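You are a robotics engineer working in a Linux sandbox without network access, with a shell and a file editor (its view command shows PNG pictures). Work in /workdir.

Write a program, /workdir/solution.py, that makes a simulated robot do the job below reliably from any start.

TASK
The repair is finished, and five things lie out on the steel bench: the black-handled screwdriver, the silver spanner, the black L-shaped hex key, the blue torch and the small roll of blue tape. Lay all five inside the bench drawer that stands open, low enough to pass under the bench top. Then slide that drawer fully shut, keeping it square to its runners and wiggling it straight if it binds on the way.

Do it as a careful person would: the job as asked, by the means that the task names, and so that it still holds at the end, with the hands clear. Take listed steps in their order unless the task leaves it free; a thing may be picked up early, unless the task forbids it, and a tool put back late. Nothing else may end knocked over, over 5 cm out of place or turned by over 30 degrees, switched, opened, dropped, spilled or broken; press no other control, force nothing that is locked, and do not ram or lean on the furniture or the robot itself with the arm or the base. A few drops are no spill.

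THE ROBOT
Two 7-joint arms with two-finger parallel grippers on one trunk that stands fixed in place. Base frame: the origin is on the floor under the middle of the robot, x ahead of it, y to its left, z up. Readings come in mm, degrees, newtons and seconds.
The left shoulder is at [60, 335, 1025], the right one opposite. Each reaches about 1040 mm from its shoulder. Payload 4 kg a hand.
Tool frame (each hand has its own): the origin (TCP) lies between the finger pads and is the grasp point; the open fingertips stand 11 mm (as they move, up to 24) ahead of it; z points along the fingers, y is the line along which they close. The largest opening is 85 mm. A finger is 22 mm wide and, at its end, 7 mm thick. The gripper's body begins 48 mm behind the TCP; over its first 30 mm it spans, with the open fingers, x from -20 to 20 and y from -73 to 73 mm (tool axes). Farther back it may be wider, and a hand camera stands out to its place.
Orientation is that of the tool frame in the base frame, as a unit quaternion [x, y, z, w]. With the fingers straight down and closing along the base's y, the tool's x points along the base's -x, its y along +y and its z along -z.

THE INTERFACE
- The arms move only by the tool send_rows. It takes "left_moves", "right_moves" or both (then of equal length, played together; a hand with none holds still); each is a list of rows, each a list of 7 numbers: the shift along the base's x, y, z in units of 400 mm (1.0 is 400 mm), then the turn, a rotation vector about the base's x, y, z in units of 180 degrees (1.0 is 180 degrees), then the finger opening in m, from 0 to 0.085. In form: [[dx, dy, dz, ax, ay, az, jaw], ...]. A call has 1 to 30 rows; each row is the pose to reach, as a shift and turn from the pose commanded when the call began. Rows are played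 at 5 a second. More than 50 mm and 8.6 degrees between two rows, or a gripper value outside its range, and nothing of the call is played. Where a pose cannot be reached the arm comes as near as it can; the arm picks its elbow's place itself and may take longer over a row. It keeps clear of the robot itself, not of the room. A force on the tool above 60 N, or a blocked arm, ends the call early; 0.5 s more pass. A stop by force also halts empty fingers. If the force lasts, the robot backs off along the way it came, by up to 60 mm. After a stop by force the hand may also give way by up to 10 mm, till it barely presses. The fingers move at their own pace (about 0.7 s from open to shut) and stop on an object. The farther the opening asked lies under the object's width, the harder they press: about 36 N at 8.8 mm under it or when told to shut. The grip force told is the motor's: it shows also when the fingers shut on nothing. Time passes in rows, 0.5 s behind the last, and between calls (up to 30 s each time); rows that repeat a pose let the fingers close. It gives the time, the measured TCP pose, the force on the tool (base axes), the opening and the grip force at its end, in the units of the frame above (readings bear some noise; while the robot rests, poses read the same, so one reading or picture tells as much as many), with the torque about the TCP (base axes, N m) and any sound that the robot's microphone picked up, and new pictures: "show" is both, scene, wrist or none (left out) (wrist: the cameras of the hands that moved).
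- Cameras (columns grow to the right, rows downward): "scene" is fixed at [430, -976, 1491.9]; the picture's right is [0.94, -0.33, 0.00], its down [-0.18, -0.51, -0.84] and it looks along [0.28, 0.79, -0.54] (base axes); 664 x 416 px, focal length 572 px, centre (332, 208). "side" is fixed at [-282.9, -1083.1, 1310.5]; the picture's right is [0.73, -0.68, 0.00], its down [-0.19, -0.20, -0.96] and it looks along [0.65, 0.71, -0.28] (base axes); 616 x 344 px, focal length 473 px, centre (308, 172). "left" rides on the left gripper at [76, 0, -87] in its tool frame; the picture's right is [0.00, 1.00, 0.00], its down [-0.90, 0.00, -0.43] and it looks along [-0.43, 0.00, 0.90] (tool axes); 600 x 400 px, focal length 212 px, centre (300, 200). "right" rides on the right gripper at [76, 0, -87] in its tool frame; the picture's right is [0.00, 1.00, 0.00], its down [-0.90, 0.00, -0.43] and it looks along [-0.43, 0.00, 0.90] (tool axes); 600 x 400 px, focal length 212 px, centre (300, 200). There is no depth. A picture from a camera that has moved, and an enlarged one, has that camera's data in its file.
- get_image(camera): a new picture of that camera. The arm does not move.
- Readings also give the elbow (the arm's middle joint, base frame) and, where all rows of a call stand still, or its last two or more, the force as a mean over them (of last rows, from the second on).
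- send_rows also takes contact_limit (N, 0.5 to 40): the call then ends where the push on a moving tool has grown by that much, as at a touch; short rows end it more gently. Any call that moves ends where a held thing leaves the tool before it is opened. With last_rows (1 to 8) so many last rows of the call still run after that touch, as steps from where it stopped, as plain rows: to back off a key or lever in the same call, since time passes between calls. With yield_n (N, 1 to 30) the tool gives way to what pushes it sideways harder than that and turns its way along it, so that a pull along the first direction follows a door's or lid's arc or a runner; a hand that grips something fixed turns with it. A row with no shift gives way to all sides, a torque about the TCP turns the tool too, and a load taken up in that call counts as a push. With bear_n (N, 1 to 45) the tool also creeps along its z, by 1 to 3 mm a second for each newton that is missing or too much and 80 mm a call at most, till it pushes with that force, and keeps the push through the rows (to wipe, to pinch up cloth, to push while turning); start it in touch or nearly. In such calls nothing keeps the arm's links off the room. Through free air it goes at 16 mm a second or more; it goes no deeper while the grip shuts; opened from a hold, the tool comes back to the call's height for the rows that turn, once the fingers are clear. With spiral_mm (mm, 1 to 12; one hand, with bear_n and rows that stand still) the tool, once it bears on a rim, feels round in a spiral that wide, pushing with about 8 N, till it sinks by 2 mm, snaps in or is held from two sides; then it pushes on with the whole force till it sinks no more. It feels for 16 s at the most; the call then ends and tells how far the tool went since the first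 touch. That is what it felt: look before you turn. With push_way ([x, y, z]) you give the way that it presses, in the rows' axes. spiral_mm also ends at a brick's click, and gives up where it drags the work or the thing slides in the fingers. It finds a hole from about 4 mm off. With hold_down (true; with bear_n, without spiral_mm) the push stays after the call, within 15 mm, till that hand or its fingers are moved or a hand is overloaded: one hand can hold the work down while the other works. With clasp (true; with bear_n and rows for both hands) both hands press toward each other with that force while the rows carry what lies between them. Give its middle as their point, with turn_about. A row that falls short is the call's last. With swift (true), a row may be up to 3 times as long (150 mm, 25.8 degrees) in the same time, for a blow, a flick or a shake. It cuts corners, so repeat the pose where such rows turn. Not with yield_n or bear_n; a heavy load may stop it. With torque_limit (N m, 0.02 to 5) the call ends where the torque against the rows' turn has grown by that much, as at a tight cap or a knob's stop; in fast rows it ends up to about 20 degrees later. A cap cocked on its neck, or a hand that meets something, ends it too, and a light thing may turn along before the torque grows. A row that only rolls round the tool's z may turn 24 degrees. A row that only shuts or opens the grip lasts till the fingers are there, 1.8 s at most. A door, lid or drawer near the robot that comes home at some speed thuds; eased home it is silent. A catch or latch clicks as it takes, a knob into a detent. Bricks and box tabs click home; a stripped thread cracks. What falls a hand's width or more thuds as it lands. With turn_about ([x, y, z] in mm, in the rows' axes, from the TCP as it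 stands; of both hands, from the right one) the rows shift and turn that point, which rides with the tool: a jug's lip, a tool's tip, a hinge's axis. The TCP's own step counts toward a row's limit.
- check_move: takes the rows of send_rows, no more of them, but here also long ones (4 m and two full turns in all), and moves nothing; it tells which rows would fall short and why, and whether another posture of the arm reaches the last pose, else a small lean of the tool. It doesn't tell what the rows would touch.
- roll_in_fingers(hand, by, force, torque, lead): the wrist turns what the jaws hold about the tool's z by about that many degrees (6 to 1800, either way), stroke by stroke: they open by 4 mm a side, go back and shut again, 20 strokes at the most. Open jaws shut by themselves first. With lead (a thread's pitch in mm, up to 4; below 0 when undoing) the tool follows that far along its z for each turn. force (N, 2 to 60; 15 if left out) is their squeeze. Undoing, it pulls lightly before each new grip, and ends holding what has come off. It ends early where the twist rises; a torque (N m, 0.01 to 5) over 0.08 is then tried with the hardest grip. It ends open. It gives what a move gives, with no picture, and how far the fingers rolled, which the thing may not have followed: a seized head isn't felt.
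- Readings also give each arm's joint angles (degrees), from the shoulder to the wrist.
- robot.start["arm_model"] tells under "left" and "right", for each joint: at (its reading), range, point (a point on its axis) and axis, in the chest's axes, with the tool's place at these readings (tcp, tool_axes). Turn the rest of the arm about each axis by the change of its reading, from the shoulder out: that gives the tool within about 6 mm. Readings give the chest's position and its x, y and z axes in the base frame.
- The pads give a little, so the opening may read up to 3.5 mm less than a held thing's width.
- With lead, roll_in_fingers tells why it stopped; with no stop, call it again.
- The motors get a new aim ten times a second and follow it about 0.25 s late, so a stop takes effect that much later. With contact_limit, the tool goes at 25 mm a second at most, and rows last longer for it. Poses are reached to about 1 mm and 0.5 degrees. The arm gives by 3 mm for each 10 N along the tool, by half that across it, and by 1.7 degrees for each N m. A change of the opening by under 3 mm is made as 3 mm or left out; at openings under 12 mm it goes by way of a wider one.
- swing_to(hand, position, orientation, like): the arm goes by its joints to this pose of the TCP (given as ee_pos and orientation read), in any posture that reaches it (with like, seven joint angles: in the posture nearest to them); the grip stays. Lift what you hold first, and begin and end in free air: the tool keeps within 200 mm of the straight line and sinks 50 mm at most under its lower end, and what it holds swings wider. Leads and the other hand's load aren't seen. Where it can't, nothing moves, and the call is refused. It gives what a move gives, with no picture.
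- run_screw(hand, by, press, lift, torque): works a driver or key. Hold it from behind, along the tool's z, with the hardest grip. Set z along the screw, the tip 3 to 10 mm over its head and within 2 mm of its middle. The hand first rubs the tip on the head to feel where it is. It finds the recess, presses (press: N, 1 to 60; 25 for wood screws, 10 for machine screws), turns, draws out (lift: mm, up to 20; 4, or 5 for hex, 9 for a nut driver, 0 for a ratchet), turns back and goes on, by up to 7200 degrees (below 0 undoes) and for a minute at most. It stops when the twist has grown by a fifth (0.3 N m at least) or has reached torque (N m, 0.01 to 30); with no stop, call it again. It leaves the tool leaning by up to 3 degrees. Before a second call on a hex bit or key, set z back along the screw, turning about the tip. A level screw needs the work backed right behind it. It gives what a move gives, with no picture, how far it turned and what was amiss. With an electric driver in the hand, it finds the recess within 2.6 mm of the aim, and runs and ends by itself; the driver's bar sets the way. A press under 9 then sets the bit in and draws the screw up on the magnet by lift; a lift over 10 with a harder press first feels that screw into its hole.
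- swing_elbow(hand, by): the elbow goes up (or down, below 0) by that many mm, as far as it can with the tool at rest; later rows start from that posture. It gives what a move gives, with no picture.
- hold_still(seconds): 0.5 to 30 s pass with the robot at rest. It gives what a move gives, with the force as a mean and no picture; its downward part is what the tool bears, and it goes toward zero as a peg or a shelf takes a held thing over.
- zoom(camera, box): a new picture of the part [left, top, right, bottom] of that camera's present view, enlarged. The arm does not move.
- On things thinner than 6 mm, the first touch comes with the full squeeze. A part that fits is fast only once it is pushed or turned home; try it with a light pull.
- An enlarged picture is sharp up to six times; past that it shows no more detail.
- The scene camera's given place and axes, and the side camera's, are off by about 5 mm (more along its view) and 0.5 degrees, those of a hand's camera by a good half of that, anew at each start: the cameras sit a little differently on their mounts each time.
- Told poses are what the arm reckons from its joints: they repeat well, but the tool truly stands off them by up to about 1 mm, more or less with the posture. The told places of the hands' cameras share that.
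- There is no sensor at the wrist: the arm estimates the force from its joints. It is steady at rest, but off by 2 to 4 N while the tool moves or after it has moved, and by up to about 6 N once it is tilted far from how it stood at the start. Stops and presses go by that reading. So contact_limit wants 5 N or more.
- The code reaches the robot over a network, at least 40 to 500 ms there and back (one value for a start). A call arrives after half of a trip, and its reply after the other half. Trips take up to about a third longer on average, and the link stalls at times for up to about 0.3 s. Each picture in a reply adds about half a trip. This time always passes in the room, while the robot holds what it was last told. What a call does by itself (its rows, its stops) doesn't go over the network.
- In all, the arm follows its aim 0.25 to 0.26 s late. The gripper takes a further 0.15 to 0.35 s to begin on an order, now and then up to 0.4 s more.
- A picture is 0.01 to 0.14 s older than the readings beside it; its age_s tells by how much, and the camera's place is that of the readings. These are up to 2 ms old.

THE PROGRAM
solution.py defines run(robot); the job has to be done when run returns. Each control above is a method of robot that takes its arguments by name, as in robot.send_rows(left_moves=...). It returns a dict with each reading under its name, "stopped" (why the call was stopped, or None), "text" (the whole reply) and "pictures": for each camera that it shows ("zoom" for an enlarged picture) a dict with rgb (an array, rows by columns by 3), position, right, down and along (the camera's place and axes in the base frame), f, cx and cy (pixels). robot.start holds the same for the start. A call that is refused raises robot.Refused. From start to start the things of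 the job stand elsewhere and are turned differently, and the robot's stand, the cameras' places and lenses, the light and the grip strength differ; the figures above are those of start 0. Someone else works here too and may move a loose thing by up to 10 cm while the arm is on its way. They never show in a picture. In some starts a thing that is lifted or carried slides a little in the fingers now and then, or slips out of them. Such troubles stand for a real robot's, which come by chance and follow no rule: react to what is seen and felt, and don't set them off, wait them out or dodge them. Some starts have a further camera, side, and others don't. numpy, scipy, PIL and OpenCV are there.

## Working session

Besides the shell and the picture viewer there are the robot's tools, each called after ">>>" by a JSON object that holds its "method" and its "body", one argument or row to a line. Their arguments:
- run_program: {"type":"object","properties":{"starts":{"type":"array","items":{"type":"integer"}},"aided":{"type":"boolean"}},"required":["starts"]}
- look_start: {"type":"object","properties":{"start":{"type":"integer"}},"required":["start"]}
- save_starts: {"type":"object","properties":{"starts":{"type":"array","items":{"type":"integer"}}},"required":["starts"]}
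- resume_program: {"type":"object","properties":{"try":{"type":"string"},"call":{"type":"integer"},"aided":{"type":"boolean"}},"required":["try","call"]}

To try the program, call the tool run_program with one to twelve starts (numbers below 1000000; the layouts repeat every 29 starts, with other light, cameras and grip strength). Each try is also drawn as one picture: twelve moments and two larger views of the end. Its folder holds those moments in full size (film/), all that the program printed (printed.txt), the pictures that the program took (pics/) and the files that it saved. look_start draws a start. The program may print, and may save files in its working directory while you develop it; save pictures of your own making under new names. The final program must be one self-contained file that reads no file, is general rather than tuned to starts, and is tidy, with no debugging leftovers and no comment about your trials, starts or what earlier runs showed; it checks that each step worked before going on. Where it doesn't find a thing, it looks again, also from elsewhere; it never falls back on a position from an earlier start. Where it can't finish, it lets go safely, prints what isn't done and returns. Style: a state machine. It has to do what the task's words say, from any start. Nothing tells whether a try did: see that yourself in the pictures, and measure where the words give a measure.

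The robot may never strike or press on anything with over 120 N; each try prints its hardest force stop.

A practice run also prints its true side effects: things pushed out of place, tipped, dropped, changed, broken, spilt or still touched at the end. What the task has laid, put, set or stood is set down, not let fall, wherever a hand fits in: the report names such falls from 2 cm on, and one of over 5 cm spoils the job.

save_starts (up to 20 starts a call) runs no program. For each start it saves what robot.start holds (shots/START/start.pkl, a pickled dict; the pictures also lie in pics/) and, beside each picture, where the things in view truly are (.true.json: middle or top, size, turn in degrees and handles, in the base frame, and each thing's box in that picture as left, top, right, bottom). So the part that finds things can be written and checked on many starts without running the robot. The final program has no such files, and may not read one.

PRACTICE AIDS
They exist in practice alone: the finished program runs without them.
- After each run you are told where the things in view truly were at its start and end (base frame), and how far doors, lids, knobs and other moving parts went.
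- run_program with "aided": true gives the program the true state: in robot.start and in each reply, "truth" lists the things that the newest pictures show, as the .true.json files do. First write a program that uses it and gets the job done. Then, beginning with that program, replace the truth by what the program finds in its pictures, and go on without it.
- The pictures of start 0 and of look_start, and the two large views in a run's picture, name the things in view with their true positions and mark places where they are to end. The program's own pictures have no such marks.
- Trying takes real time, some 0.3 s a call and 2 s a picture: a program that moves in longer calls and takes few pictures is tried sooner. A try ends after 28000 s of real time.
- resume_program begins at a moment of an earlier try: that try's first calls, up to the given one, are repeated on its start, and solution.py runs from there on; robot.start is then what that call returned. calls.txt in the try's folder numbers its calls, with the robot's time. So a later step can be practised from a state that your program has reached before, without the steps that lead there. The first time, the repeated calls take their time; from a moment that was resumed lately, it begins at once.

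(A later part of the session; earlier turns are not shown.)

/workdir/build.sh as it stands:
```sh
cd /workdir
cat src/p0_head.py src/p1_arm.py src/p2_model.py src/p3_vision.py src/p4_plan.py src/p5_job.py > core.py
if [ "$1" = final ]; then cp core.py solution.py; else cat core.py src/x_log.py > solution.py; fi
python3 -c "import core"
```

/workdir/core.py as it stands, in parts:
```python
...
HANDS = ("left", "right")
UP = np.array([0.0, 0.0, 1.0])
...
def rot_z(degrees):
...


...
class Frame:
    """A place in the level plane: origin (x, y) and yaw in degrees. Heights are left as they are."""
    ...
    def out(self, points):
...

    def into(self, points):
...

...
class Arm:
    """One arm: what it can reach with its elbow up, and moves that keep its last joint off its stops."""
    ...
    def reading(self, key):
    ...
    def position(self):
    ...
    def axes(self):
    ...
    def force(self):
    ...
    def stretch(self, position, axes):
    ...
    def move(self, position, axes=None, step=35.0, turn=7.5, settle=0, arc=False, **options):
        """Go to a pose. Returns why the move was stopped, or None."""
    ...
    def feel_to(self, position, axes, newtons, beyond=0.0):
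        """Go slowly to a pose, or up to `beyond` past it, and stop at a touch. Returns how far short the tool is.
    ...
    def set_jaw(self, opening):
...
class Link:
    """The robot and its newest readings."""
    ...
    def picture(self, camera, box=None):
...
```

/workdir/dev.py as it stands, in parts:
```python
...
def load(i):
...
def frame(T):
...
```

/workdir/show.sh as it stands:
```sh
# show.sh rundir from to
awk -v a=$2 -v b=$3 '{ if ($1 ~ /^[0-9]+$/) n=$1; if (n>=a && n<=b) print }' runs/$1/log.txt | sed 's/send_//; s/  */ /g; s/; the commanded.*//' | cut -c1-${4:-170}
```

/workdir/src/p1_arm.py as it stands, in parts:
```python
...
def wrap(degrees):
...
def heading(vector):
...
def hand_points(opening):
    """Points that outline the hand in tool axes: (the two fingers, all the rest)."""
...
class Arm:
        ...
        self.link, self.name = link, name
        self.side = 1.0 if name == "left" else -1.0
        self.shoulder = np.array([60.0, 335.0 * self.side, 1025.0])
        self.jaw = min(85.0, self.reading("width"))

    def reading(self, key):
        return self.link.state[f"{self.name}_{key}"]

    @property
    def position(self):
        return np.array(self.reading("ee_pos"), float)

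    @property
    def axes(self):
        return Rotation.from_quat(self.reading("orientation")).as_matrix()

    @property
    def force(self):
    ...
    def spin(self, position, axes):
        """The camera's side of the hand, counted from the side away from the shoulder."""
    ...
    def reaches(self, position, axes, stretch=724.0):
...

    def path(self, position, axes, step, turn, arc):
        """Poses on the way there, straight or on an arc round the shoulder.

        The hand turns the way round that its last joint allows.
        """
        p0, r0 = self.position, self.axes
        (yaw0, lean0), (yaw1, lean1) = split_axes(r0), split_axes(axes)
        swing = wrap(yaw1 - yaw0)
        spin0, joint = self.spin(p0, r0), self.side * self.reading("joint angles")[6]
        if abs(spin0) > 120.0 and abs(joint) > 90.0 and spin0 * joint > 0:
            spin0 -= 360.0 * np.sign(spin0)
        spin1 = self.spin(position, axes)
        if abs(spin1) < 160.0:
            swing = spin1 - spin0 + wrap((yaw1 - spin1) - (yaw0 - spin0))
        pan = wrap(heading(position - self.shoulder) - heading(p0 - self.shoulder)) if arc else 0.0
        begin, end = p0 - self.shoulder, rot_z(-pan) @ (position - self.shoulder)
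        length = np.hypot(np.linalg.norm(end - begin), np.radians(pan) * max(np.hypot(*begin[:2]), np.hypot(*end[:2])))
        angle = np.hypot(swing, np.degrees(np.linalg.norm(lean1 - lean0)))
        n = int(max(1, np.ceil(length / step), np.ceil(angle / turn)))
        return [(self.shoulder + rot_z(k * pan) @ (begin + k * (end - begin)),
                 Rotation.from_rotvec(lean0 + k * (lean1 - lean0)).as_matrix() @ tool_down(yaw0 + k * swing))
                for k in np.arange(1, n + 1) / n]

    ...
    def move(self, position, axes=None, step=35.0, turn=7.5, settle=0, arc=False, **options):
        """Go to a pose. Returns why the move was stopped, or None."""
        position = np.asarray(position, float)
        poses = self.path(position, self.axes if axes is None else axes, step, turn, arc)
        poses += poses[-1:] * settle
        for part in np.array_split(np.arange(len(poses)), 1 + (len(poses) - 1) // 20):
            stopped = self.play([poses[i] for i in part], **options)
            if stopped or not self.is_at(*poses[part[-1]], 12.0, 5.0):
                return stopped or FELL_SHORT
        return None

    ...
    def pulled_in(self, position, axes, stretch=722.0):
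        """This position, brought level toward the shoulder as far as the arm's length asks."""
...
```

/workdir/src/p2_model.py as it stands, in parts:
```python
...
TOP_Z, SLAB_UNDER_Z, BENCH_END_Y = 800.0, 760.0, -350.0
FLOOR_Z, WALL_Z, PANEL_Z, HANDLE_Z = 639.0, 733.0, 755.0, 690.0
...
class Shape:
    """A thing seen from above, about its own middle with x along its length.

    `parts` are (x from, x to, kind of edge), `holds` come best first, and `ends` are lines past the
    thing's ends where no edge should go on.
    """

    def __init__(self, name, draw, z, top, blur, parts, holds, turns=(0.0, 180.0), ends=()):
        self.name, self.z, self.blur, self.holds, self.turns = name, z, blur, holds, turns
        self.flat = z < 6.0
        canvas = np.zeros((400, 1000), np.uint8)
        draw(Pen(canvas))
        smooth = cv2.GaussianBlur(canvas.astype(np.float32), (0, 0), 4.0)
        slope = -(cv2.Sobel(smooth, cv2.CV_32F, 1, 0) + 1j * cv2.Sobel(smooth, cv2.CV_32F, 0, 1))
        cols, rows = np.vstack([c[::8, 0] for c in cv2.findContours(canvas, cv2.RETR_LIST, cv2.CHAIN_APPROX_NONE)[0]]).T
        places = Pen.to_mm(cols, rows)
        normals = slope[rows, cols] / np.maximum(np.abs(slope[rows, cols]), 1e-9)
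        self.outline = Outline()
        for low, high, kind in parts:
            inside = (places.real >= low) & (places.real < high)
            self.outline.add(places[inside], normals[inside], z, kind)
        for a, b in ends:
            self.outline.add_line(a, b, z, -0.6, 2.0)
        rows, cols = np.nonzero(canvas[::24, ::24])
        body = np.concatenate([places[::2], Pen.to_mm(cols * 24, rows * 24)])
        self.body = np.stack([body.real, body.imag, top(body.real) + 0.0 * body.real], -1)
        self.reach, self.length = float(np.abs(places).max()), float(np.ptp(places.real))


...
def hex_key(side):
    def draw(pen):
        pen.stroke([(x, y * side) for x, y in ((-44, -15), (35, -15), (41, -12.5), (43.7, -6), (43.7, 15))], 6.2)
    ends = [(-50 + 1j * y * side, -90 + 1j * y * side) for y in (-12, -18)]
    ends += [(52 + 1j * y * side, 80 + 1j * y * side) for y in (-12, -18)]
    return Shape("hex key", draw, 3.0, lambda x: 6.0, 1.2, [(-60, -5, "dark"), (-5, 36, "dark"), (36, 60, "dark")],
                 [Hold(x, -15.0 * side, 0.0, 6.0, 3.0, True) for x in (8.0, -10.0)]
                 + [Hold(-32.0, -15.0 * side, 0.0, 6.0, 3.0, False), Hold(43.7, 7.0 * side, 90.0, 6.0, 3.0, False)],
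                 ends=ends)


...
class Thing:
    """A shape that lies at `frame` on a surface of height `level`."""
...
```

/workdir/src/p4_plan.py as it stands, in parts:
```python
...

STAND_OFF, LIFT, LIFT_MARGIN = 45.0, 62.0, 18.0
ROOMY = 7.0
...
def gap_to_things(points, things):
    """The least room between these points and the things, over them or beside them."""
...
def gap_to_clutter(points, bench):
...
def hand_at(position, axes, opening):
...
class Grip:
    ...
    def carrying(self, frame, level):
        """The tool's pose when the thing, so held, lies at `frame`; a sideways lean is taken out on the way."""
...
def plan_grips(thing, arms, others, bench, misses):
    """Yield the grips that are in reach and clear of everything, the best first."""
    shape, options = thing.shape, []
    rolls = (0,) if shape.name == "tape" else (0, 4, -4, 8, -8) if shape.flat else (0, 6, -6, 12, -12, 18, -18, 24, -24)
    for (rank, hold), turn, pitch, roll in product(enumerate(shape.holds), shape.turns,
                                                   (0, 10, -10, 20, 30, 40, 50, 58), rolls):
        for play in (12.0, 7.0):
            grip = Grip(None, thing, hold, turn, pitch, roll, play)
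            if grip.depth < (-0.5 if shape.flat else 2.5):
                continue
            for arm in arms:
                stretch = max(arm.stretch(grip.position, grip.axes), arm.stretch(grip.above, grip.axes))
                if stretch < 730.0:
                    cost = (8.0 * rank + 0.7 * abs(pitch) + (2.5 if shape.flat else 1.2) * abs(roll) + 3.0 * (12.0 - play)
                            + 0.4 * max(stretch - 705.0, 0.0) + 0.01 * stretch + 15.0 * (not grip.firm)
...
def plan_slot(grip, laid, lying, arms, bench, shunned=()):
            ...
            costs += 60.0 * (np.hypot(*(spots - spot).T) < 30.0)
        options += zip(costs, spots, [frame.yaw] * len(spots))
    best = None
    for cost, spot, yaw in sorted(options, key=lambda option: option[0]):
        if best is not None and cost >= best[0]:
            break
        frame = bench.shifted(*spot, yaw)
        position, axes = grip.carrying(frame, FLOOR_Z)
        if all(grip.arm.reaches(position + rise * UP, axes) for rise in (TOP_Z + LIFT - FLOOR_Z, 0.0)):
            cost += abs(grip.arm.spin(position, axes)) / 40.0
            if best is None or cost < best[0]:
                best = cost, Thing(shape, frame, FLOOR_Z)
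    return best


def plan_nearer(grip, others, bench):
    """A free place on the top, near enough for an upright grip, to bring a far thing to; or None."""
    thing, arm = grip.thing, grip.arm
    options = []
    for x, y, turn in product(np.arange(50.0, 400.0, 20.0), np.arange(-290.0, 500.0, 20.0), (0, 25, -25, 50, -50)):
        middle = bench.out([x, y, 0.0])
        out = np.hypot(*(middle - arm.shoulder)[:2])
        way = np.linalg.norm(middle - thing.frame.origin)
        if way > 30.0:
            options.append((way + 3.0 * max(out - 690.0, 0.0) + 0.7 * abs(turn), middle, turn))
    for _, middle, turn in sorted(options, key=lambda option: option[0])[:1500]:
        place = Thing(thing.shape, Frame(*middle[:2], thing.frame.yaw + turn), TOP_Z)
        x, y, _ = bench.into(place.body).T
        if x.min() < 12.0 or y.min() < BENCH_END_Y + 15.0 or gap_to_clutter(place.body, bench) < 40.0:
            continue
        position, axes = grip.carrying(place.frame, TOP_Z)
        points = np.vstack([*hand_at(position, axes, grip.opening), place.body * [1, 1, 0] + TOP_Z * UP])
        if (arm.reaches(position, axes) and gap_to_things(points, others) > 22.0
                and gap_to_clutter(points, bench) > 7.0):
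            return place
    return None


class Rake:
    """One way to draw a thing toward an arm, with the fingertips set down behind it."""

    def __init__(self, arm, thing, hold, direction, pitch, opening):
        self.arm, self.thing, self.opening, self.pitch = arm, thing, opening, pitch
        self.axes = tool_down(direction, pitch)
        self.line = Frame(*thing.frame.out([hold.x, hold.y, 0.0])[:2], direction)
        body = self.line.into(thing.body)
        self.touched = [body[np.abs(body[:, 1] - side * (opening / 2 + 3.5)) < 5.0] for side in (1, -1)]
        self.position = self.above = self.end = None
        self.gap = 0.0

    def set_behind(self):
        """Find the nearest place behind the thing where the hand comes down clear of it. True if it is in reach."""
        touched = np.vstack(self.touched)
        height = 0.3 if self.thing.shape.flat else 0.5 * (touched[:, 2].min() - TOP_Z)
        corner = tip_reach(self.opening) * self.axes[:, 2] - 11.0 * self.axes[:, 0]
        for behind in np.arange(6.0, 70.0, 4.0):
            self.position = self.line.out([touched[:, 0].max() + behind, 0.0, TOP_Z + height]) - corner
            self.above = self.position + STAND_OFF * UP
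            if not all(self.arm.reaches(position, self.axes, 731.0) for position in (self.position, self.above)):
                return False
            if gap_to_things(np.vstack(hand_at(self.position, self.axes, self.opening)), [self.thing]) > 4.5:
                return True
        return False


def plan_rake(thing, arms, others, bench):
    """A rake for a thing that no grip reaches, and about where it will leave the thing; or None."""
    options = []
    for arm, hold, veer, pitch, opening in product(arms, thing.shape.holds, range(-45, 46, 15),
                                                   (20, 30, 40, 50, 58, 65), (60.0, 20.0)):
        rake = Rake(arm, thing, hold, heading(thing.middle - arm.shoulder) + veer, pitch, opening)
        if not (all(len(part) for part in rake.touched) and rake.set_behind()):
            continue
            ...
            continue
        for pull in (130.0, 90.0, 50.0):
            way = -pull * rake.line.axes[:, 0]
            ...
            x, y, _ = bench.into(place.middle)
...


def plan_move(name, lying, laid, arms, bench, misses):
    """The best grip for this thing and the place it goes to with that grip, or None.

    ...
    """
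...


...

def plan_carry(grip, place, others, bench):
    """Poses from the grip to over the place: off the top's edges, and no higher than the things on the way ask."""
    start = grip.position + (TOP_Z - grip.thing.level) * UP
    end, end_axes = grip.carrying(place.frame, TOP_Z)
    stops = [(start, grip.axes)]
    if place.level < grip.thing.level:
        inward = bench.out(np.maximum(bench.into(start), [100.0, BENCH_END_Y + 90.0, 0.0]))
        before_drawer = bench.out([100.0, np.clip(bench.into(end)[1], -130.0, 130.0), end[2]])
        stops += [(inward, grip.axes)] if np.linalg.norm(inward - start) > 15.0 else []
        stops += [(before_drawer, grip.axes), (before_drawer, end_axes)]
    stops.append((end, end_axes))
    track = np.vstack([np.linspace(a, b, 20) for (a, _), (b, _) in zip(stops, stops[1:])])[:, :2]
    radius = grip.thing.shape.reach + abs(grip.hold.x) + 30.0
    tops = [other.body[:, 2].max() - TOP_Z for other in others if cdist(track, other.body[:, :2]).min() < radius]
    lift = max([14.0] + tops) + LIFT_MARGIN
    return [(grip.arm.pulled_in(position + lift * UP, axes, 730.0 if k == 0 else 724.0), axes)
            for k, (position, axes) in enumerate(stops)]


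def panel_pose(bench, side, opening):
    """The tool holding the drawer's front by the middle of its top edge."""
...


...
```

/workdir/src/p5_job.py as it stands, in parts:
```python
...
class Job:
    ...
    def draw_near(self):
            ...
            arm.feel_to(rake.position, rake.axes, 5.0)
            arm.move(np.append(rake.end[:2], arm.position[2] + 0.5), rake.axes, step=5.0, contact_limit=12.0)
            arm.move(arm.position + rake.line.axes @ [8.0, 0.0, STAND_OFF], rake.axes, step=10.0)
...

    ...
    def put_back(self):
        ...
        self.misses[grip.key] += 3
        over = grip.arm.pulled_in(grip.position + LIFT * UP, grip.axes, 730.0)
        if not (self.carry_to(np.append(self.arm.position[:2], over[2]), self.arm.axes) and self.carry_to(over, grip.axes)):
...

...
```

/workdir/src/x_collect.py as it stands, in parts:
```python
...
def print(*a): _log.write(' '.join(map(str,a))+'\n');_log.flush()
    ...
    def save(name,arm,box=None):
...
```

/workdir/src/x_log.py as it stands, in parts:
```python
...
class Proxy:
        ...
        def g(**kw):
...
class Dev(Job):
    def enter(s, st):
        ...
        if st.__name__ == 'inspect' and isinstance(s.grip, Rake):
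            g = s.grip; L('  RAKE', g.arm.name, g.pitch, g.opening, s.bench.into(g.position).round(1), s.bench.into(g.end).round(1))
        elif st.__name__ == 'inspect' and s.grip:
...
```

```bash
cd /workdir; sh show.sh 012_start6 36 60 200 | grep -v "^STATE choose"; sh show.sh 012_start9 42 56 200
```

```text
 36 t105 l 3 [-122.8 -135.2 666.4] w 44.4 F [-0.6, 1.0, 0.2] q3 -22.6 
 37 t106 l 4 [-123.1 -135.1 706.5] w 44.4 F [-0.4, 0.4, 0.2] q3 -23.9 
 38 t109 l 6 [-122.3 -134.7 904.5] w 44.4 F [1.0, 0.3, -0.9] q3 -28.6 
STATE confirm screwdriver
 39 t112 l 5 [-111. 8.2 986.7] w 85.2 F [0.1, 0.4, 0.1] q3 -34.4 
 40 t113 l 2 [-109.7 10.4 986.5] w 85.2 F [-0.5, -0.4, 0.1] q3 -34.4 
 41 get_image
 SEEN to 0.85 [341. -56.] [0. 3.] | ta 0.68 [171. 276.] [-1. -2.] | he 0.95 [ 147. -319.] [ 2. -3.] | sp 0.57 [ 63. -92.] [2. 2.] | sc* 0.78 [-125. -87.] [2. 1.]
STATE inspect spanner
 42 t118 l 6 [ 64.4 -61.5 943.5] w 85.2 F [0.6, 0.6, -1.0] q3 -29.1 
 43 get_image
 SEEN to 0.85 [341. -56.] [0. 3.] | ta 0.68 [171. 276.] [-1. -2.] | he 0.95 [ 147. -319.] [ 2. -3.] | sp 0.60 [ 63. -90.] [0. 2.] | sc* 0.78 [-125. -87.] [2. 1.]
 GRIP left hold 6.0 turn 180.0 pitch 0 roll 0 open 37.0 firm True gap 99 pos [ 63.4 -84.1 824.4] place [-75. 18. 644.] 90
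STATE approach spanner
 44 t120 l 2 [ 63.4 -83.5 905.6] w 85.2 F [1.1, 1.5, 1.1] q3 -28.2 
 45 t123 l 3 [ 64.1 -84.4 868.2] w 85.2 F [-0.2, 1.6, 0.4] q3 -27.7 
 46 get_image
 REFIT 0.68 [-0.4 0.4] -0.3
STATE grasp spanner
 47 t126 l 3 [ 64. -84.4 868. ] w 36.9 F [-0.2, 1.6, 0.6] q3 -27.7 
 48 t128 l 8 6.0 [ 62.7 -84. 832.3] w 36.9 F [0.5, -0.1, 0.6] q3 -27.1 
 49 t130 l 7 6.0 [ 63.9 -84.5 827.9] w 36.9 F [0.0, -0.5, 0.8] q3 -26.9 row 6 (left hand): TOUCH 
 50 t132 l 5 6.0 [ 64.2 -84.7 827.9] w 36.9 F [-0.9, -0.9, 0.1] q3 -26.9 row 4 (left hand): TOUCH 
 51 t134 l 3 [ 62.7 -83.7 869.9] w 36.9 F [1.0, 0.5, -0.2] q3 -27.3 
STATE inspect spanner
 52 t135 l 2 [ 63.2 -84.3 904.8] w 36.9 F [1.4, 0.1, -0.5] q3 -27.4 
 53 t137 l 2 [ 65.1 -60. 942.2] w 85.2 F [-0.5, -0.9, -0.2] q3 -27.8 
 54 get_image
 SEEN to 0.85 [341. -56.] [0. 3.] | ta 0.68 [171. 276.] [-1. -2.] | he 0.95 [ 147. -319.] [ 2. -3.] | sc* 0.78 [-125. -87.] [2. 1.]
 GRIP left hold 6.0 turn 180.0 pitch 0 roll 0 open 37.0 firm True gap 99 pos [ 63.4 -84.1 824.4] place [-75. 18. 644.] 90
STATE survey spanner
 55 t141 l 13 [ 95.8 -14.2 991.8] w 85.2 F [-0.1, 0.2, -0.4] q3 -9.4 
 56 t145 l 12 [ 120.1 30.1 1035.8] w 85.2 F [0.7, 1.0, 0.0] q3 6.7 
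 57 get_image
 SEEN to 0.85 [341. -56.] [0. 3.] | ta 0.68 [171. 276.] [-1. -2.] | he 0.95 [ 147. -319.] [ 2. -3.] | sp 0.47 [ 76. -165.] [11. 1.] | sc* 0.78 [-125. -87.] [2. 1.]
STATE inspect spanner
 58 t151 l 16 [ 125.8 527.5 1041. ] w 85.2 F [0.9, -0.7, 0.2] q3 4.9 
 59 t155 l 16 [-204.4 801.4 1044.8] w 85.2 F [0.9, 0.6, 0.9] q3 8.4 
 60 t159 r 11 [ 25.3 -486.9 991.2] w 85.2 F [-0.5, -0.4, 0.0] q3 -38.3 
 42 t92 l 8 6.0 [195.2 76.6 831.9] w 37.6 F [0.8, 0.2, -0.8] q3 -13.4 
 43 t94 l 7 6.0 [195.4 76.5 823.5] w 37.6 F [0.2, 2.7, 3.4] q3 -13.1 
 44 t96 l 3 [194.5 75.4 824.5] w 0.0 F [0.0, -0.7, 5.0] q3 -13.0 
 45 t98 l 3 [194.4 75.8 824.5] w 36.8 F [-0.2, 0.6, -1.7] q3 -12.9 
 46 t100 l 3 [194.8 77. 865.3] w 36.8 F [-1.2, -0.3, -3.7] q3 -13.5 
STATE inspect spanner
 47 t101 l 2 [195. 77.5 904.9] w 36.8 F [-0.7, 0.2, -2.2] q3 -13.5 
 48 t102 l 2 [161.3 89.3 943. ] w 84.8 F [-0.4, 1.0, -1.2] q3 -14.0 
 49 get_image
 SEEN to 0.90 [ 232. -263.] [ 3. -4.] | ta 0.91 [314. -24.] [ 6. -3.] | he 0.96 [ 64. -138.] [5. 0.] | sp 0.57 [ 92. 111.] [ 9. -4.] | sc* 0.96 [-122. -84.] [12. -3.]
 GRIP left hold 6.0 turn 0.0 pitch 0 roll 0 open 37.0 firm True gap 99 pos [ 97.9 109.2 824.4] place [ -75. -102. 644.] -90
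STATE inspect spanner
 50 t105 l 3 [ 64.1 118.9 943.4] w 84.8 F [-0.6, 0.1, -1.1] q3 -13.9 
 51 get_image
 SEEN to 0.90 [ 232. -263.] [ 3. -4.] | ta 0.91 [314. -24.] [ 6. -3.] | he 0.96 [ 64. -138.] [5. 0.] | sp 0.62 [ 94. 110.] [ 7. -4.] | sc* 0.96 [-122. -84.] [12. -3.]
 GRIP left hold 6.0 turn 0.0 pitch 0 roll 0 open 37.0 firm True gap 99 pos [ 99.3 108.2 824.4] place [ -75. -102. 644.] -90
STATE approach spanner
 52 t108 l 2 [ 98.6 109.1 905.2] w 84.8 F [-1.8, 1.1, -1.0] q3 -14.4 
 53 t109 l 3 [ 99. 108.2 869.4] w 84.8 F [0.3, -0.7, -0.4] q3 -13.6 
 54 get_image
 REFIT 0.72 [-1.9 -0. ] -0.8
STATE grasp spanner
 55 t111 l 3 [ 99.3 108.4 868.9] w 37.6 F [-0.9, 0.3, -1.4] q3 -13.5 
 56 t113 l 8 6.0 [ 98.7 108.3 832.6] w 37.6 F [-0.5, -0.3, -1.5] q3 -12.6 
```

```bash
cd /workdir; cat > x1.py <<'E'

def run(robot):
    link=Link(robot); arm=min((Arm(link,n) for n in HANDS),key=lambda a:a.position[2])
    def truth():
        o=robot.get_image(camera=arm.name)
        t=[t for t in o['truth'] if t['name']=='hex key']
        return t[0] if t else None
    t=truth(); p0=arm.position+45*arm.axes[:,2]; rel=Frame(*t['centre'][:2],t['yaw']); off=rel.into(p0); y0=t['yaw']; a0=arm.axes
    for k in range(12):
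        t=truth(); N,B,J=[(6.0,4.0,30),(10.0,8.0,30),(6.0,4.0,18)][k%3]
        rel=Frame(*t['centre'][:2],t['yaw']); pos=rel.out(off); axes=rot_z(t['yaw']-y0)@a0
        arm.jaw=J; arm.move(pos-20*axes[:,2],axes,settle=1); f0=arm.force[2]; s=arm.feel_to(pos,axes,N,B); z=arm.position[2]; f=arm.force[2]
        arm.set_jaw(0.0); w=arm.reading('width'); z1=arm.position[2]; f1=arm.force[2]; t=truth()
        arm.move(pos+10*UP,axes,step=5)
        print(N,J,'z',z,round(z1-z,1),'F',f0,f,f1,'w',w,arm.reading('width'),t['tilt'],round(arm.stretch(pos,axes)))
        arm.feel_to(p0,a0,8.0)
        arm.set_jaw(20); arm.jaw=85; arm.move(arm.position-50*a0[:,2])
E
cat core.py x1.py > solution.py
```

```text
(no output)
```

>>> {"method": "resume_program", "body": {
  "try": "012_start17",
  "call": 79,
  "aided": true
}}

```text
start 17: the program ran to its end; ended at 328 s after 123 calls; force stops 0; side effects: none; picture: runs/025_start17/film.png
truly, at the start (base frame, mm): hex key middle [753.0, -133.0, 803.0], turned -57.0 degrees; inside of the right bench drawer top [670.0, 52.0, 639.0], turned -90.0 degrees; cross screwdriver middle [885.0, 419.0, 815.0], turned 8.0 degrees; spanner middle [707.0, 21.0, 804.0], turned 50.0 degrees; insulating tape middle [974.0, 234.0, 809.0], turned -139.0 degrees; torch middle [960.0, -95.0, 822.0], turned 53.0 degrees; right bench drawer middle [568.0, 52.0, 673.0], slid to 260.0 (shut 0.0, open 340.0)
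truly, at the end (base frame, mm): hex key middle [762.0, -125.0, 803.0], turned -55.0 degrees; inside of the right bench drawer top [670.0, 52.0, 639.0], turned -90.0 degrees; cross screwdriver middle [535.0, 144.0, 654.0], turned 91.0 degrees; spanner middle [586.0, 153.0, 643.0], turned 91.0 degrees; insulating tape middle [974.0, 234.0, 809.0], turned -139.0 degrees; torch middle [960.0, -95.0, 822.0], turned 53.0 degrees; right bench drawer middle [568.0, 52.0, 673.0], slid to 260.0 (shut 0.0, open 340.0)
truly, parts that move: right bench drawer slides from 0 (shut) to 340 (open) mm: 260 at the start, 260 to 260 on the way, 260 at the end; tare button slides from 0 (shut) to 2 (open) mm: -0 at the start, -0 to -0 on the way, -0 at the end
6.0 30 z 825.0 1.4 F 0.0 3.9 5.39 w 6.8 6.8 21 709
10.0 30 z 824.9 1.2 F 0.5 10.2 10.02 w 6.5 6.5 25 713
6.0 18 z 825.8 5.1 F 0.2 5.8 8.77 w 0.0 0.0 0 714
6.0 30 z 825.1 6.1 F -0.2 4.2 8.49 w 0.0 0.0 0 714
10.0 30 z 825.1 6.2 F 1.2 9.7 12.58 w 0.0 0.0 0 710
6.0 18 z 826.0 1.5 F 0.1 2.1 2.71 w 6.5 6.5 20 699
6.0 30 z 825.0 1.7 F -0.1 4.4 5.59 w 6.8 6.8 21 714
10.0 30 z 824.9 5.7 F -0.3 9.4 12.48 w 0.0 0.0 0 712
6.0 18 z 825.9 5.0 F 0.4 5.3 8.37 w 0.0 0.0 0 714
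6.0 30 z 825.2 1.7 F 0.3 4.8 7.11 w 6.8 6.5 21 711
10.0 30 z 825.2 1.3 F 0.3 9.2 9.3 w 7.3 0.8 0 712
6.0 18 z 825.8 5.2 F 1.6 5.1 9.0 w 0.0 0.0 0 726
```

```bash
cd /workdir; cat > x1.py <<'E'

import pickle
def run(robot):
    link=Link(robot); arm=min((Arm(link,n) for n in HANDS),key=lambda a:a.position[2])
    def truth():
        o=robot.get_image(camera=arm.name)
        t=[t for t in o['truth'] if t['name']=='hex key']
        return t[0] if t else None
    t=truth(); p0=arm.position+45*arm.axes[:,2]; rel=Frame(*t['centre'][:2],t['yaw']); off=rel.into(p0); y0=t['yaw']; a0=arm.axes
    ims=[]
    for k in range(3):
        t=truth(); N,B,J=(6.0,4.0,30)
        rel=Frame(*t['centre'][:2],t['yaw']); pos=rel.out(off); axes=rot_z(t['yaw']-y0)@a0
        arm.jaw=J; arm.move(pos-20*axes[:,2],axes,settle=1); f0=arm.force[2]; s=arm.feel_to(pos,axes,N,B); z=arm.position[2]; f=arm.force[2]
        ims.append(link.picture(arm.name,[250,215,350,282])['rgb'])
        e0=np.degrees(Rotation.from_matrix(axes.T@arm.axes).as_rotvec()).round(1); h=((np.array(t['handles'][0])-arm.position)@arm.axes).round(1)
        arm.set_jaw(0.0); w=arm.reading('width'); z1=arm.position[2]; f1=arm.force[2]; t=truth()
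        ims.append(link.picture(arm.name,[250,215,350,282])['rgb'])
        e1=np.degrees(Rotation.from_matrix(axes.T@arm.axes).as_rotvec()).round(1)
        arm.move(pos+10*UP,axes,step=5)
        print(N,J,'z',z,round(z1-z,1),'F',f0,f,f1,'w',w,arm.reading('width'),t['tilt'],e0,e1,h,np.degrees(np.arcsin(arm.axes[2,1])).round(1))
        arm.feel_to(p0,a0,8.0)
        arm.set_jaw(20); arm.jaw=85; arm.move(arm.position-50*a0[:,2])
    pickle.dump(ims,open('ims.pkl','wb'))
E
cat core.py x1.py > solution.py
```

```text
(no output)
```

>>> {"method": "resume_program", "body": {
  "try": "012_start17",
  "call": 79,
  "aided": true
}}

```text
start 17: the program ran to its end; ended at 204 s after 37 calls; force stops 0; side effects: none; picture: runs/026_start17/film.png
truly, at the start (base frame, mm): hex key middle [753.0, -133.0, 803.0], turned -57.0 degrees; inside of the right bench drawer top [670.0, 52.0, 639.0], turned -90.0 degrees; cross screwdriver middle [885.0, 419.0, 815.0], turned 8.0 degrees; spanner middle [707.0, 21.0, 804.0], turned 50.0 degrees; insulating tape middle [974.0, 234.0, 809.0], turned -139.0 degrees; torch middle [960.0, -95.0, 822.0], turned 53.0 degrees; right bench drawer middle [568.0, 52.0, 673.0], slid to 260.0 (shut 0.0, open 340.0)
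truly, at the end (base frame, mm): hex key middle [761.0, -125.0, 803.0], turned -55.0 degrees; inside of the right bench drawer top [670.0, 52.0, 639.0], turned -90.0 degrees; cross screwdriver middle [535.0, 144.0, 654.0], turned 91.0 degrees; spanner middle [586.0, 153.0, 643.0], turned 91.0 degrees; insulating tape middle [974.0, 234.0, 809.0], turned -139.0 degrees; torch middle [960.0, -95.0, 822.0], turned 53.0 degrees; right bench drawer middle [568.0, 52.0, 673.0], slid to 260.0 (shut 0.0, open 340.0)
truly, parts that move: right bench drawer slides from 0 (shut) to 340 (open) mm: 260 at the start, 260 to 260 on the way, 260 at the end
6.0 30 z 825.0 1.2 F 0.0 3.8 5.33 w 6.8 6.8 21 [0. 0. 0.] [0.1 0.2 0.2] [-20.    3.9  18.7] 0.1
6.0 30 z 825.0 6.1 F 0.5 4.3 8.59 w 0.0 0.0 0 [-0.1 -0.3  0. ] [ 0.6 -0.3 -0.3] [-19.    3.2  19. ] 0.1
6.0 30 z 825.1 5.6 F 0.7 4.9 8.01 w 0.0 0.0 0 [ 0.2 -0.1  0.3] [ 0.7  0.  -0.3] [-18.    3.5  19.2] 0.1
```

```bash
cd /workdir; python3 - <<'E'
import pickle,numpy as np,glob
from PIL import Image
ims=pickle.load(open(sorted(glob.glob('runs/*/ims.pkl'))[-1],'rb'))
im=np.vstack([np.hstack(ims[i:i+2]) for i in (0,2)]).astype(float)/255
Image.fromarray((255*im**0.55).astype(np.uint8)).save('v/a.png')
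E
```

```text
(no output)
```

View /workdir/v/a.png

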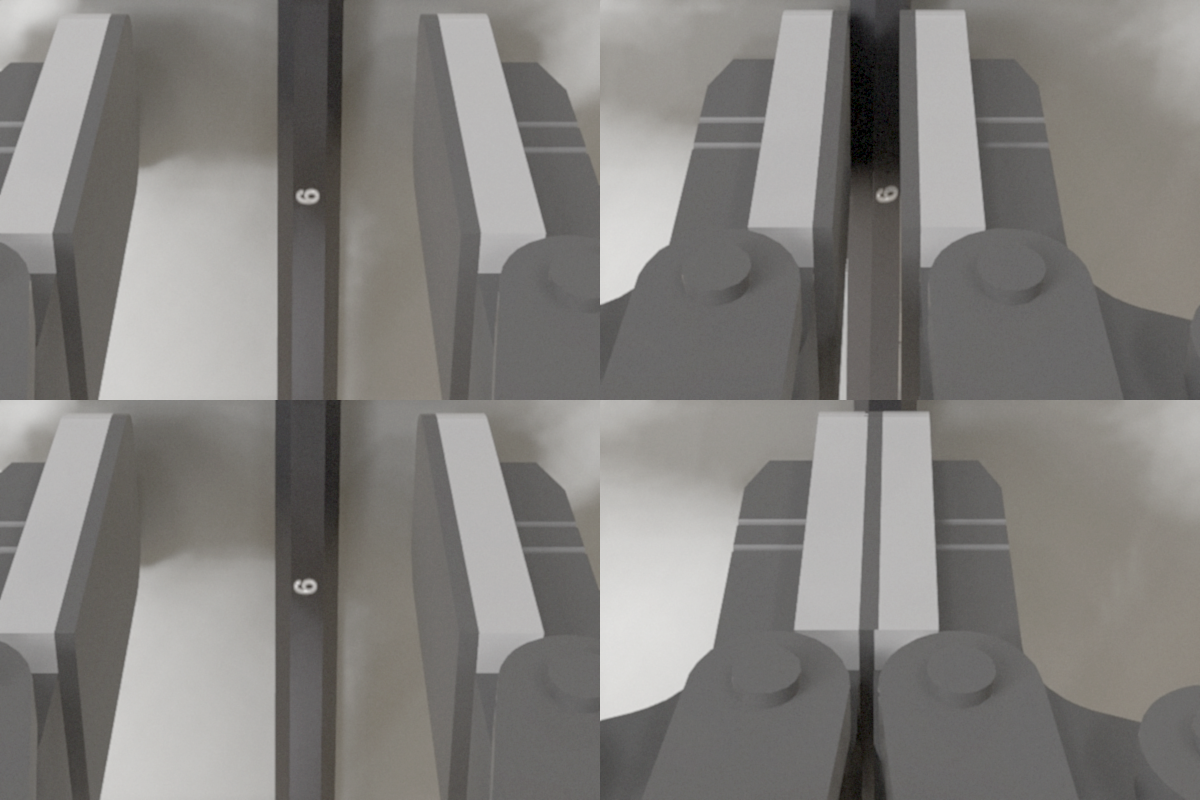

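```bash
cd /workdir; cat > x1.py <<'E'

def run(robot):
    link=Link(robot); arm=min((Arm(link,n) for n in HANDS),key=lambda a:a.position[2])
    def truth():
        o=robot.get_image(camera=arm.name)
        t=[t for t in o['truth'] if t['name']=='hex key']
        return t[0] if t else None
    t=truth(); p0=arm.position+45*arm.axes[:,2]; rel=Frame(*t['centre'][:2],t['yaw']); off=rel.into(p0); y0=t['yaw']; a0=arm.axes
    for k in range(12):
        t=truth(); N,B,J=(6.0,4.0,30); want=[0,-3,0,3][k%4]
        rel=Frame(*t['centre'][:2],t['yaw']); pos=rel.out(off); axes=rot_z(t['yaw']-y0)@a0
        pos=pos+axes[:,1]*(((np.array(t['handles'][0])-pos)@axes)[1]-want)
        arm.jaw=J; arm.move(pos-20*axes[:,2],axes,settle=1); f0=arm.force[2]; s=arm.feel_to(pos,axes,N,B); z=arm.position[2]; f=arm.force[2]
        h=((np.array(t['handles'][0])-arm.position)@arm.axes).round(1)
        arm.set_jaw(0.0); w=arm.reading('width'); z1=arm.position[2]; f1=arm.force[2]; t=truth()
        arm.move(pos+10*UP,axes,step=5)
        print(want,h[1],'z',z,round(z1-z,1),'w',w,arm.reading('width'),t['tilt'],arm.reading('grip_force'))
        arm.feel_to(p0,a0,8.0)
        arm.set_jaw(20); arm.jaw=85; arm.move(arm.position-50*a0[:,2])
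E
cat core.py x1.py > solution.py
```

```text
(no output)
```

>>> {"method": "resume_program", "body": {
  "try": "012_start17",
  "call": 79,
  "aided": true
}}

```text
start 17: the program ran to its end; ended at 325 s after 122 calls; force stops 0; side effects: none; picture: runs/027_start17/film.png
truly, at the start (base frame, mm): hex key middle [753.0, -133.0, 803.0], turned -57.0 degrees; inside of the right bench drawer top [670.0, 52.0, 639.0], turned -90.0 degrees; cross screwdriver middle [885.0, 419.0, 815.0], turned 8.0 degrees; spanner middle [707.0, 21.0, 804.0], turned 50.0 degrees; insulating tape middle [974.0, 234.0, 809.0], turned -139.0 degrees; torch middle [960.0, -95.0, 822.0], turned 53.0 degrees; right bench drawer middle [568.0, 52.0, 673.0], slid to 260.0 (shut 0.0, open 340.0)
truly, at the end (base frame, mm): hex key middle [761.0, -127.0, 803.0], turned -57.0 degrees; inside of the right bench drawer top [670.0, 52.0, 639.0], turned -90.0 degrees; cross screwdriver middle [535.0, 144.0, 654.0], turned 91.0 degrees; spanner middle [586.0, 153.0, 643.0], turned 91.0 degrees; insulating tape middle [974.0, 234.0, 809.0], turned -139.0 degrees; torch middle [960.0, -95.0, 822.0], turned 53.0 degrees; right bench drawer middle [568.0, 52.0, 673.0], slid to 260.0 (shut 0.0, open 340.0)
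truly, parts that move: right bench drawer slides from 0 (shut) to 340 (open) mm: 260 at the start, 260 to 260 on the way, 260 at the end
0 0.5 z 824.9 6.6 w 0.0 0.0 0 33.1
-3 -3.1 z 825.2 0.7 w 7.3 0.0 0 31.2
0 0.2 z 825.2 6.0 w 0.0 0.0 0 30.7
3 3.6 z 825.2 1.3 w 6.8 6.5 21 39.5
0 -0.2 z 825.0 6.3 w 0.0 0.0 0 30.9
-3 -2.4 z 825.2 0.6 w 7.3 6.8 0 40.3
0 0.1 z 825.1 5.8 w 0.0 0.0 0 31.2
3 4.1 z 825.0 1.8 w 6.8 6.8 20 39.7
0 0.2 z 825.2 6.0 w 0.0 0.0 0 30.9
-3 -2.6 z 825.4 1.7 w 7.3 6.8 3 40.3
0 0.8 z 825.2 0.8 w 7.3 6.8 0 40.7
3 3.5 z 825.1 1.5 w 6.8 6.8 21 40.3
```

```bash
cd /workdir; python3 slips.py sp 009 010 011 012 | cut -c1-140
```

```text
009_start0/      8 [ 50.4  87.  826.5] 13.6 [-0.3, 0.3, 1.2] hold 6.0 turn 0.0 pitch 10 roll 0 open
010_start0/      8 [ 50.7  82.5 825.7] 13.6 [-3.4, -2.5, 5.9] hold 6.0 turn 0.0 pitch 10 roll 0 open
010_start1/      6 [ 110.1 -141.   824. ] 13.7 [0.3, -0.5, 6.5] hold 6.0 turn 0.0 pitch 0 roll 0 open
010_start2/      6 [104.  -40.5 824.8] 13.7 [-0.6, -0.7, 6.7] hold 6.0 turn 180.0 pitch 0 roll 0 open
010_start3/      7 [ 43.3 -30.1 823.4] 13.6 [-1.8, 0.3, 5.7] hold 6.0 turn 180.0 pitch 0 roll 0 open
010_start4/      8 [106.3 -25.5 825.3] 13.7 [-2.5, 1.8, 6.1] hold 6.0 turn 180.0 pitch 0 roll 0 open
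010_start5/      10 [ 241.1 -193.2  826.3] 13.7 [-0.8, 0.1, 5.6] hold 6.0 turn 0.0 pitch 20 roll 0 open
011_start0/      7 [ 82.8  23.7 826.8] 13.6 [-0.9, -1.4, 4.7] hold 6.0 turn 0.0 pitch 20 roll 0 open
011_start10/      8 [  69.2 -165.   824.4] 13.7 [-2.5, -1.2, 6.1] hold 6.0 turn 180.0 pitch 0 roll 0 open
011_start11/      6 [ 55.3 -24.5 824.3] 14.1 [-1.5, -1.4, 7.2] hold 6.0 turn 180.0 pitch 0 roll 0 open
011_start12/      7 [108.1  52.8 824.1] 14.0 [0.2, -0.7, 7.1] hold 6.0 turn 0.0 pitch 0 roll 0 open
011_start6/ SLIP 2 [ 63.7 -85.5 823.8] 13.6 [-0.3, -0.2, 4.7] hold 6.0 turn 180.0 pitch 0 roll 0 open
011_start7/      9 [ 57.3  47.1 824.4] 13.7 [-1.3, 1.4, 5.9] hold 6.0 turn 180.0 pitch 0 roll 0 open
011_start8/      7 [ 84.1 -73.6 824.5] 14.1 [1.6, 0.3, 6.6] hold 6.0 turn 180.0 pitch 0 roll 0 open
011_start9/      8 [120.9  44.8 825.1] 13.6 [0.8, 2.1, 0.5] hold 6.0 turn 0.0 pitch 0 roll 0 open
012_start13/      8 [159.2  72.2 824.7] 14.1 [0.1, 0.0, 7.0] hold 6.0 turn 180.0 pitch 0 roll 0 open
012_start14/      7 [ 90.4 -75.6 824.8] 13.5 [0.7, 3.9, 3.2] hold 6.0 turn 0.0 pitch 0 roll -4 open
012_start17/      9 [ 46.4 -27.2 826. ] 13.5 [-1.0, -0.7, 5.6] hold 6.0 turn 0.0 pitch 10 roll 0 open
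012_start18/      8 [ 98.6 -58.8 825.9] 13.6 [0.0, 1.2, 5.7] hold 6.0 turn 0.0 pitch 10 roll 0 open
012_start6/ SLIP 10 [  79.2 -149.8  824.7] 14.0 [-1.5, -0.6, 9.0] hold 6.0 turn 0.0 pitch 0 roll 0 open
012_start6/      9 [ 45.3  24.6 824.7] 14.0 [-1.3, 0.4, 6.4] hold 6.0 turn 0.0 pitch 0 roll 0 open
012_start9/      11 [ 99.6 107.2 825. ] 13.6 [-1.1, -0.8, 3.1] hold 6.0 turn 0.0 pitch 0 roll 0 open
Counter({'torch': 32, 'hex key': 29, 'screwdriver': 25, 'tape': 25, 'spanner': 22}) Counter({'hex key': 9, 'screwdriver': 4, 'torch': 3, 'sp
```

```bash
cd /workdir; cp -r src src_v1; python3 - <<'E'
import re
def sub(f,a,b):
    s=open(f).read(); assert s.count(a)==1,(f,a,s.count(a)); open(f,'w').write(s.replace(a,b))
f='src/p1_arm.py'
sub(f,'''    def path(self, position, axes, step, turn, arc):
        """Poses on the way there, straight or on an arc round the shoulder.

        The hand turns the way round that its last joint allows.
        """
        p0, r0 = self.position, self.axes
''','''    def path(self, start, goal, step, turn, arc=False, last_joint=0.0):
        """Poses on the way from one pose to another, straight or on an arc round the shoulder.

        The hand turns the way round that its last joint allows.
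        """
        (p0, r0), (position, axes) = start, goal
''')
sub(f,'''spin0, joint = self.spin(p0, r0), self.side * self.reading("joint angles")[6]
        if abs(spin0) > 120.0 and abs(joint) > 90.0 and spin0 * joint > 0:''','''spin0 = self.spin(p0, r0)
        if abs(spin0) > 120.0 and abs(last_joint) > 90.0 and spin0 * self.side * last_joint > 0:''')
sub(f,'''        position = np.asarray(position, float)
        poses = self.path(position, self.axes if axes is None else axes, step, turn, arc)
''','''        goal = np.asarray(position, float), self.axes if axes is None else axes
        poses = self.path((self.position, self.axes), goal, step, turn, arc, self.reading("joint angles")[6])
''')
f='src/p2_model.py'
sub(f,'''    thing's ends where no edge should go on.
''','''    thing's ends where no edge should go on. Leaning fingers ride up over a thing that is `upright_only`.
''')
sub(f,'''turns=(0.0, 180.0), ends=()):
''','''turns=(0.0, 180.0), ends=(), upright_only=False):
''')
sub(f,"        self.flat = z < 6.0\n","        self.flat, self.upright_only = z < 6.0, upright_only\n")
sub(f,"                 ends=ends)","                 ends=ends, upright_only=True)")
f='src/p4_plan.py'
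sub(f,"STAND_OFF, LIFT, LIFT_MARGIN = 45.0, 62.0, 18.0","STAND_OFF = 45.0\nLOW_LIFT, HIGH_LIFT, LIFT_MARGIN = 14.0, 64.0, 20.0")
sub(f,'''    rolls = (0,) if shape.name == "tape" else (0, 4, -4, 8, -8) if shape.flat else (0, 6, -6, 12, -12, 18, -18, 24, -24)
    for (rank, hold), turn, pitch, roll in product(enumerate(shape.holds), shape.turns,
                                                   (0, 10, -10, 20, 30, 40, 50, 58), rolls):
''','''    rolls = (0,) if shape.name == "tape" else (0, 4, -4, 8, -8) if shape.flat else range(-24, 25, 6)
    leans = [(0, 0)] if shape.upright_only else product((0, 10, -10, 20, 30, 40, 50, 58), rolls)
    for (rank, hold), turn, (pitch, roll) in product(enumerate(shape.holds), shape.turns, leans):
''')
sub(f,"TOP_Z + LIFT - FLOOR_Z","TOP_Z + HIGH_LIFT - FLOOR_Z")
sub(f,'''    @property
    def key(self):''','''    def swept(self, stops):
        """Points that the hand and the underside of the held thing pass on the way through these poses."""
        underside = self.thing.body * [1, 1, 0] + self.thing.level * UP
        local = np.vstack([(underside - self.position) @ self.axes, *hand_points(self.hold.width)])
        poses = [pose for a, b in zip(stops, stops[1:]) for pose in self.arm.path(a, b, 20.0, 10.0)]
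        return np.vstack([local @ axes.T + position for position, axes in stops[:1] + poses])

    @property
    def key(self):''')
s=open(f).read()
a=s.index('def plan_nearer'); b=s.index('class Rake')
s=s[:a]+'''def free_places(grip, others, bench):
    """Yield free places on the top for the thing so held: those within an upright grip's reach and near by first."""
    thing, arm = grip.thing, grip.arm
    options = []
    for x, y, turn in product(np.arange(50.0, 400.0, 20.0), np.arange(-290.0, 500.0, 20.0), (0, 25, -25, 50, -50)):
        middle = bench.out([x, y, 0.0])
        out = np.hypot(*(middle - arm.shoulder)[:2])
        way = np.linalg.norm(middle - thing.frame.origin)
        if way > 30.0 and out < max(np.hypot(*(thing.middle - arm.shoulder)[:2]) - 30.0, 690.0):
            options.append((way + 3.0 * max(out - 690.0, 0.0) + 0.7 * abs(turn), middle, turn))
    for _, middle, turn in sorted(options, key=lambda option: option[0])[:1500]:
        place = Thing(thing.shape, Frame(*middle[:2], thing.frame.yaw + turn), TOP_Z)
        x, y, _ = bench.into(place.body).T
        if x.min() < 12.0 or y.min() < BENCH_END_Y + 15.0 or gap_to_clutter(place.body, bench) < 40.0:
            continue
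        position, axes = grip.carrying(place.frame, TOP_Z)
        points = np.vstack([*hand_at(position, axes, grip.opening), place.body * [1, 1, 0] + TOP_Z * UP])
        if (arm.reaches(position, axes) and gap_to_things(points, others) > 22.0
                and gap_to_clutter(points, bench) > 7.0):
            yield place


def plan_nearer(grip, others, bench):
    """A place to which a far thing can be brought low over the top, with nothing in its way; or None."""
    for place in islice(free_places(grip, others, bench), 60):
        swept = grip.swept([(grip.position, grip.axes), grip.carrying(place.frame, TOP_Z)])
        if gap_to_things(swept, others) > ROOMY and gap_to_clutter(swept, bench) > 2.0:
            return place
    return None


'''+s[b:]
a=s.index('def plan_carry'); b=s.index('def panel_pose')
s=s[:a]+'''def plan_carry(grip, place, others, bench):
    """Poses from the grip to over the place: off the top's edges, and no higher than the things on the way ask."""
    start, (end, end_axes) = grip.position, grip.carrying(place.frame, TOP_Z)
    stops, lift = [(start, grip.axes), (end, end_axes)], LOW_LIFT
    if place.level == FLOOR_Z:
        inward = bench.out(np.maximum(bench.into(start), [100.0, BENCH_END_Y + 90.0, 0.0]))
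        before_drawer = bench.out([100.0, np.clip(bench.into(end)[1], -130.0, 130.0), end[2]])
        stops[1:1] = [(inward, grip.axes)] if np.linalg.norm(inward - start) > 15.0 else []
        stops[-1:-1] = [(before_drawer, grip.axes), (before_drawer, end_axes)]
        swept = grip.swept([(grip.arm.pulled_in(position, axes, 724.0), axes) for position, axes in stops])
        while lift < HIGH_LIFT and gap_to_things(swept + lift * UP, others) < LIFT_MARGIN:
            lift += 10.0
    return [(grip.arm.pulled_in(position + lift * UP, axes, 730.0 if k == 0 else 724.0), axes)
            for k, (position, axes) in enumerate(stops)]


'''+s[b:]
a=s.index('        for pull in (130.0, 90.0, 50.0):'); b=s.index('def plan_move')
s=s[:a]+'''        if gap_to_things(hand, others) < 4.0:
            continue
        askew = abs(rake.touched[0][:, 0].max() - rake.touched[1][:, 0].max()) / (opening + 7.0)
        for pull in (130.0, 90.0, 60.0, 35.0):
            way = -pull * rake.line.axes[:, 0]
            place = Thing(thing.shape, Frame(*(thing.frame.origin + way)[:2], thing.frame.yaw), TOP_Z)
            x, y, _ = bench.into(place.middle)
            if min(x, y - BENCH_END_Y) > 30.0 + 0.3 * pull:
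                swept = np.vstack([points + k * way for points in (hand, thing.body) for k in np.linspace(0, 1, 5)])
                gap = gap_to_things(swept, others)
                cost = (40.0 * askew + 0.3 * (pitch + abs(veer) - opening - pull) + 50.0 * (gap < ROOMY)
                        + 0.5 * abs(hold.x - thing.shape.holds[0].x))
                options.append((cost, rake, place, gap))
    if not options:
        return None
    _, rake, place, rake.gap = min(options, key=lambda option: option[0])
    return rake, place


'''+s[b:]
s=s.replace("(20, 30, 40, 50, 58, 65), (60.0, 20.0)):","(10, 20, 30, 40, 50, 58, 65), (60.0, 20.0, 0.0)):")
s=s.replace("self.position = self.above = self.end = None","self.position = self.above = None")
open(f,'w').write(s)
f='src/p5_job.py'
sub(f,"grip.position + LIFT * UP","grip.position + HIGH_LIFT * UP")
sub(f,"arm.move(np.append(rake.end[:2], arm.position[2] + 0.5), rake.axes, step=5.0, contact_limit=12.0)","way = self.place.middle - rake.thing.middle\n            arm.move(arm.position + way + 0.5 * UP, rake.axes, step=5.0, contact_limit=12.0)")
sub('src/x_log.py',"s.bench.into(g.end).round(1))","s.bench.into(s.place.middle).round(1), 'gap', round(g.gap), 'veer', round(wrap(g.line.yaw - heading(g.thing.middle - g.arm.shoulder))))")
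E
sh build.sh; cat e4.py; cat e9.py
```

```text
from core import *
from dev import load,frame
import time,glob,pickle,sys
from multiprocessing import Pool
N={'screwdriver':'cross screwdriver','spanner':'spanner','hex key':'hex key','tape':'insulating tape','torch':'torch'}
def sim(i):
    t0=time.time()
    s,T=load(i);o,a=frame(T);B=Bench(Frame(*o,np.degrees(a)).shifted(-10),258)
    class R: start=s
    l=Link(R);arms=[Arm(l,h) for h in HANDS]
    ly={n:Thing(shapes()[n][0],Frame(*T[t]['centre'][:2],T[t]['yaw']),800) for n,t in N.items()};laid={};out=[];mx=0
    for n in ORDER:
        for rep in range(3):
            t=time.time();r=plan_move(n,ly,laid,arms,B,Counter());mx=max(mx,time.time()-t)
            if r is None: out.append(n+' FAIL');break
            g,p=r;arms.sort(key=lambda a:a is not g.arm)
            if p.level==800:
                out.append(f"[{n[:2]} {g.arm.name[0]}{g.pitch}/{g.roll} h{g.hold.x:.0f}]");ly[n]=p;continue
            pos,ax=g.carrying(p.frame,639);hand=np.vstack(hand_at(pos,ax,g.release))
            gw=gaps_in_drawer(B.into(hand),260,np.zeros((1,2)))[0];gt=gap_to_things(np.vstack([hand,p.body*[1,1,0]+639*UP]),laid.values())
            x,y,_=B.into(p.middle)
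            out.append(f"{n[:2]} {g.arm.name[0]}{g.pitch}/{g.roll} g{g.gap:.0f} ({x:.0f},{y:.0f}) w{gw:.0f} t{gt:.0f}".replace(' g99','').replace(' t99','').replace('l0/0','l').replace('r0/0','r'));laid[n]=p;del ly[n];break
    return f"{i} "+'|'.join(out)+f' {mx:.0f}s'
if __name__=='__main__':
    with Pool(2) as P:
        for r in P.imap(sim,range(29)): print(r)
from core import *
from dev import load,frame
import time,sys
from multiprocessing import Pool
N={'screwdriver':'cross screwdriver','spanner':'spanner','hex key':'hex key','tape':'insulating tape','torch':'torch'}
def sim(k):
    rs=np.random.RandomState(k);i=k%29
    s,T=load(i);o,a=frame(T);B=Bench(Frame(*o,np.degrees(a)).shifted(-10),258)
    class R: start=s
    l=Link(R);arms=[Arm(l,h) for h in HANDS]
    ly={n:Thing(shapes()[n][0],Frame(*T[t]['centre'][:2],T[t]['yaw']),800) for n,t in N.items()}
    out=lambda t:min(np.hypot(*(t.middle-a.shoulder)[:2]) for a in arms)
    n=sorted(ly,key=lambda n:-out(ly[n]))[rs.randint(3)]
    for _ in range(100):
        d=rot_z(rs.uniform(-70,70))@[rs.uniform(60,100),0,0];t=Thing(ly[n].shape,Frame(*(ly[n].frame.origin+d)[:2],ly[n].frame.yaw),800)
        if gap_to_clutter(t.body,B)>-5 and B.into(t.middle)[1]>-330 and gap_to_things(t.body*[1,1,0]+800*UP,[v for m,v in ly.items() if m!=n])>5: break
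    else: return None
    ly={n:t};r=plan_move(n,ly,{},arms,B,Counter())
    if r is None: return f"FAIL {i} {n} out {out(t):.0f} at {B.into(t.middle)[:2].round()} yaw {wrap(t.frame.yaw-B.yaw):.0f} clutter {gap_to_clutter(t.body,B):.0f}"
    return type(r[0]).__name__+str(r[0].pitch)
if __name__=='__main__':
    with Pool(2) as P: r=P.map(sim,range(174))
    print(Counter(x[:6] for x in r if x))
    for x in r:
        if x and 'FAIL' in x: print(x)
```

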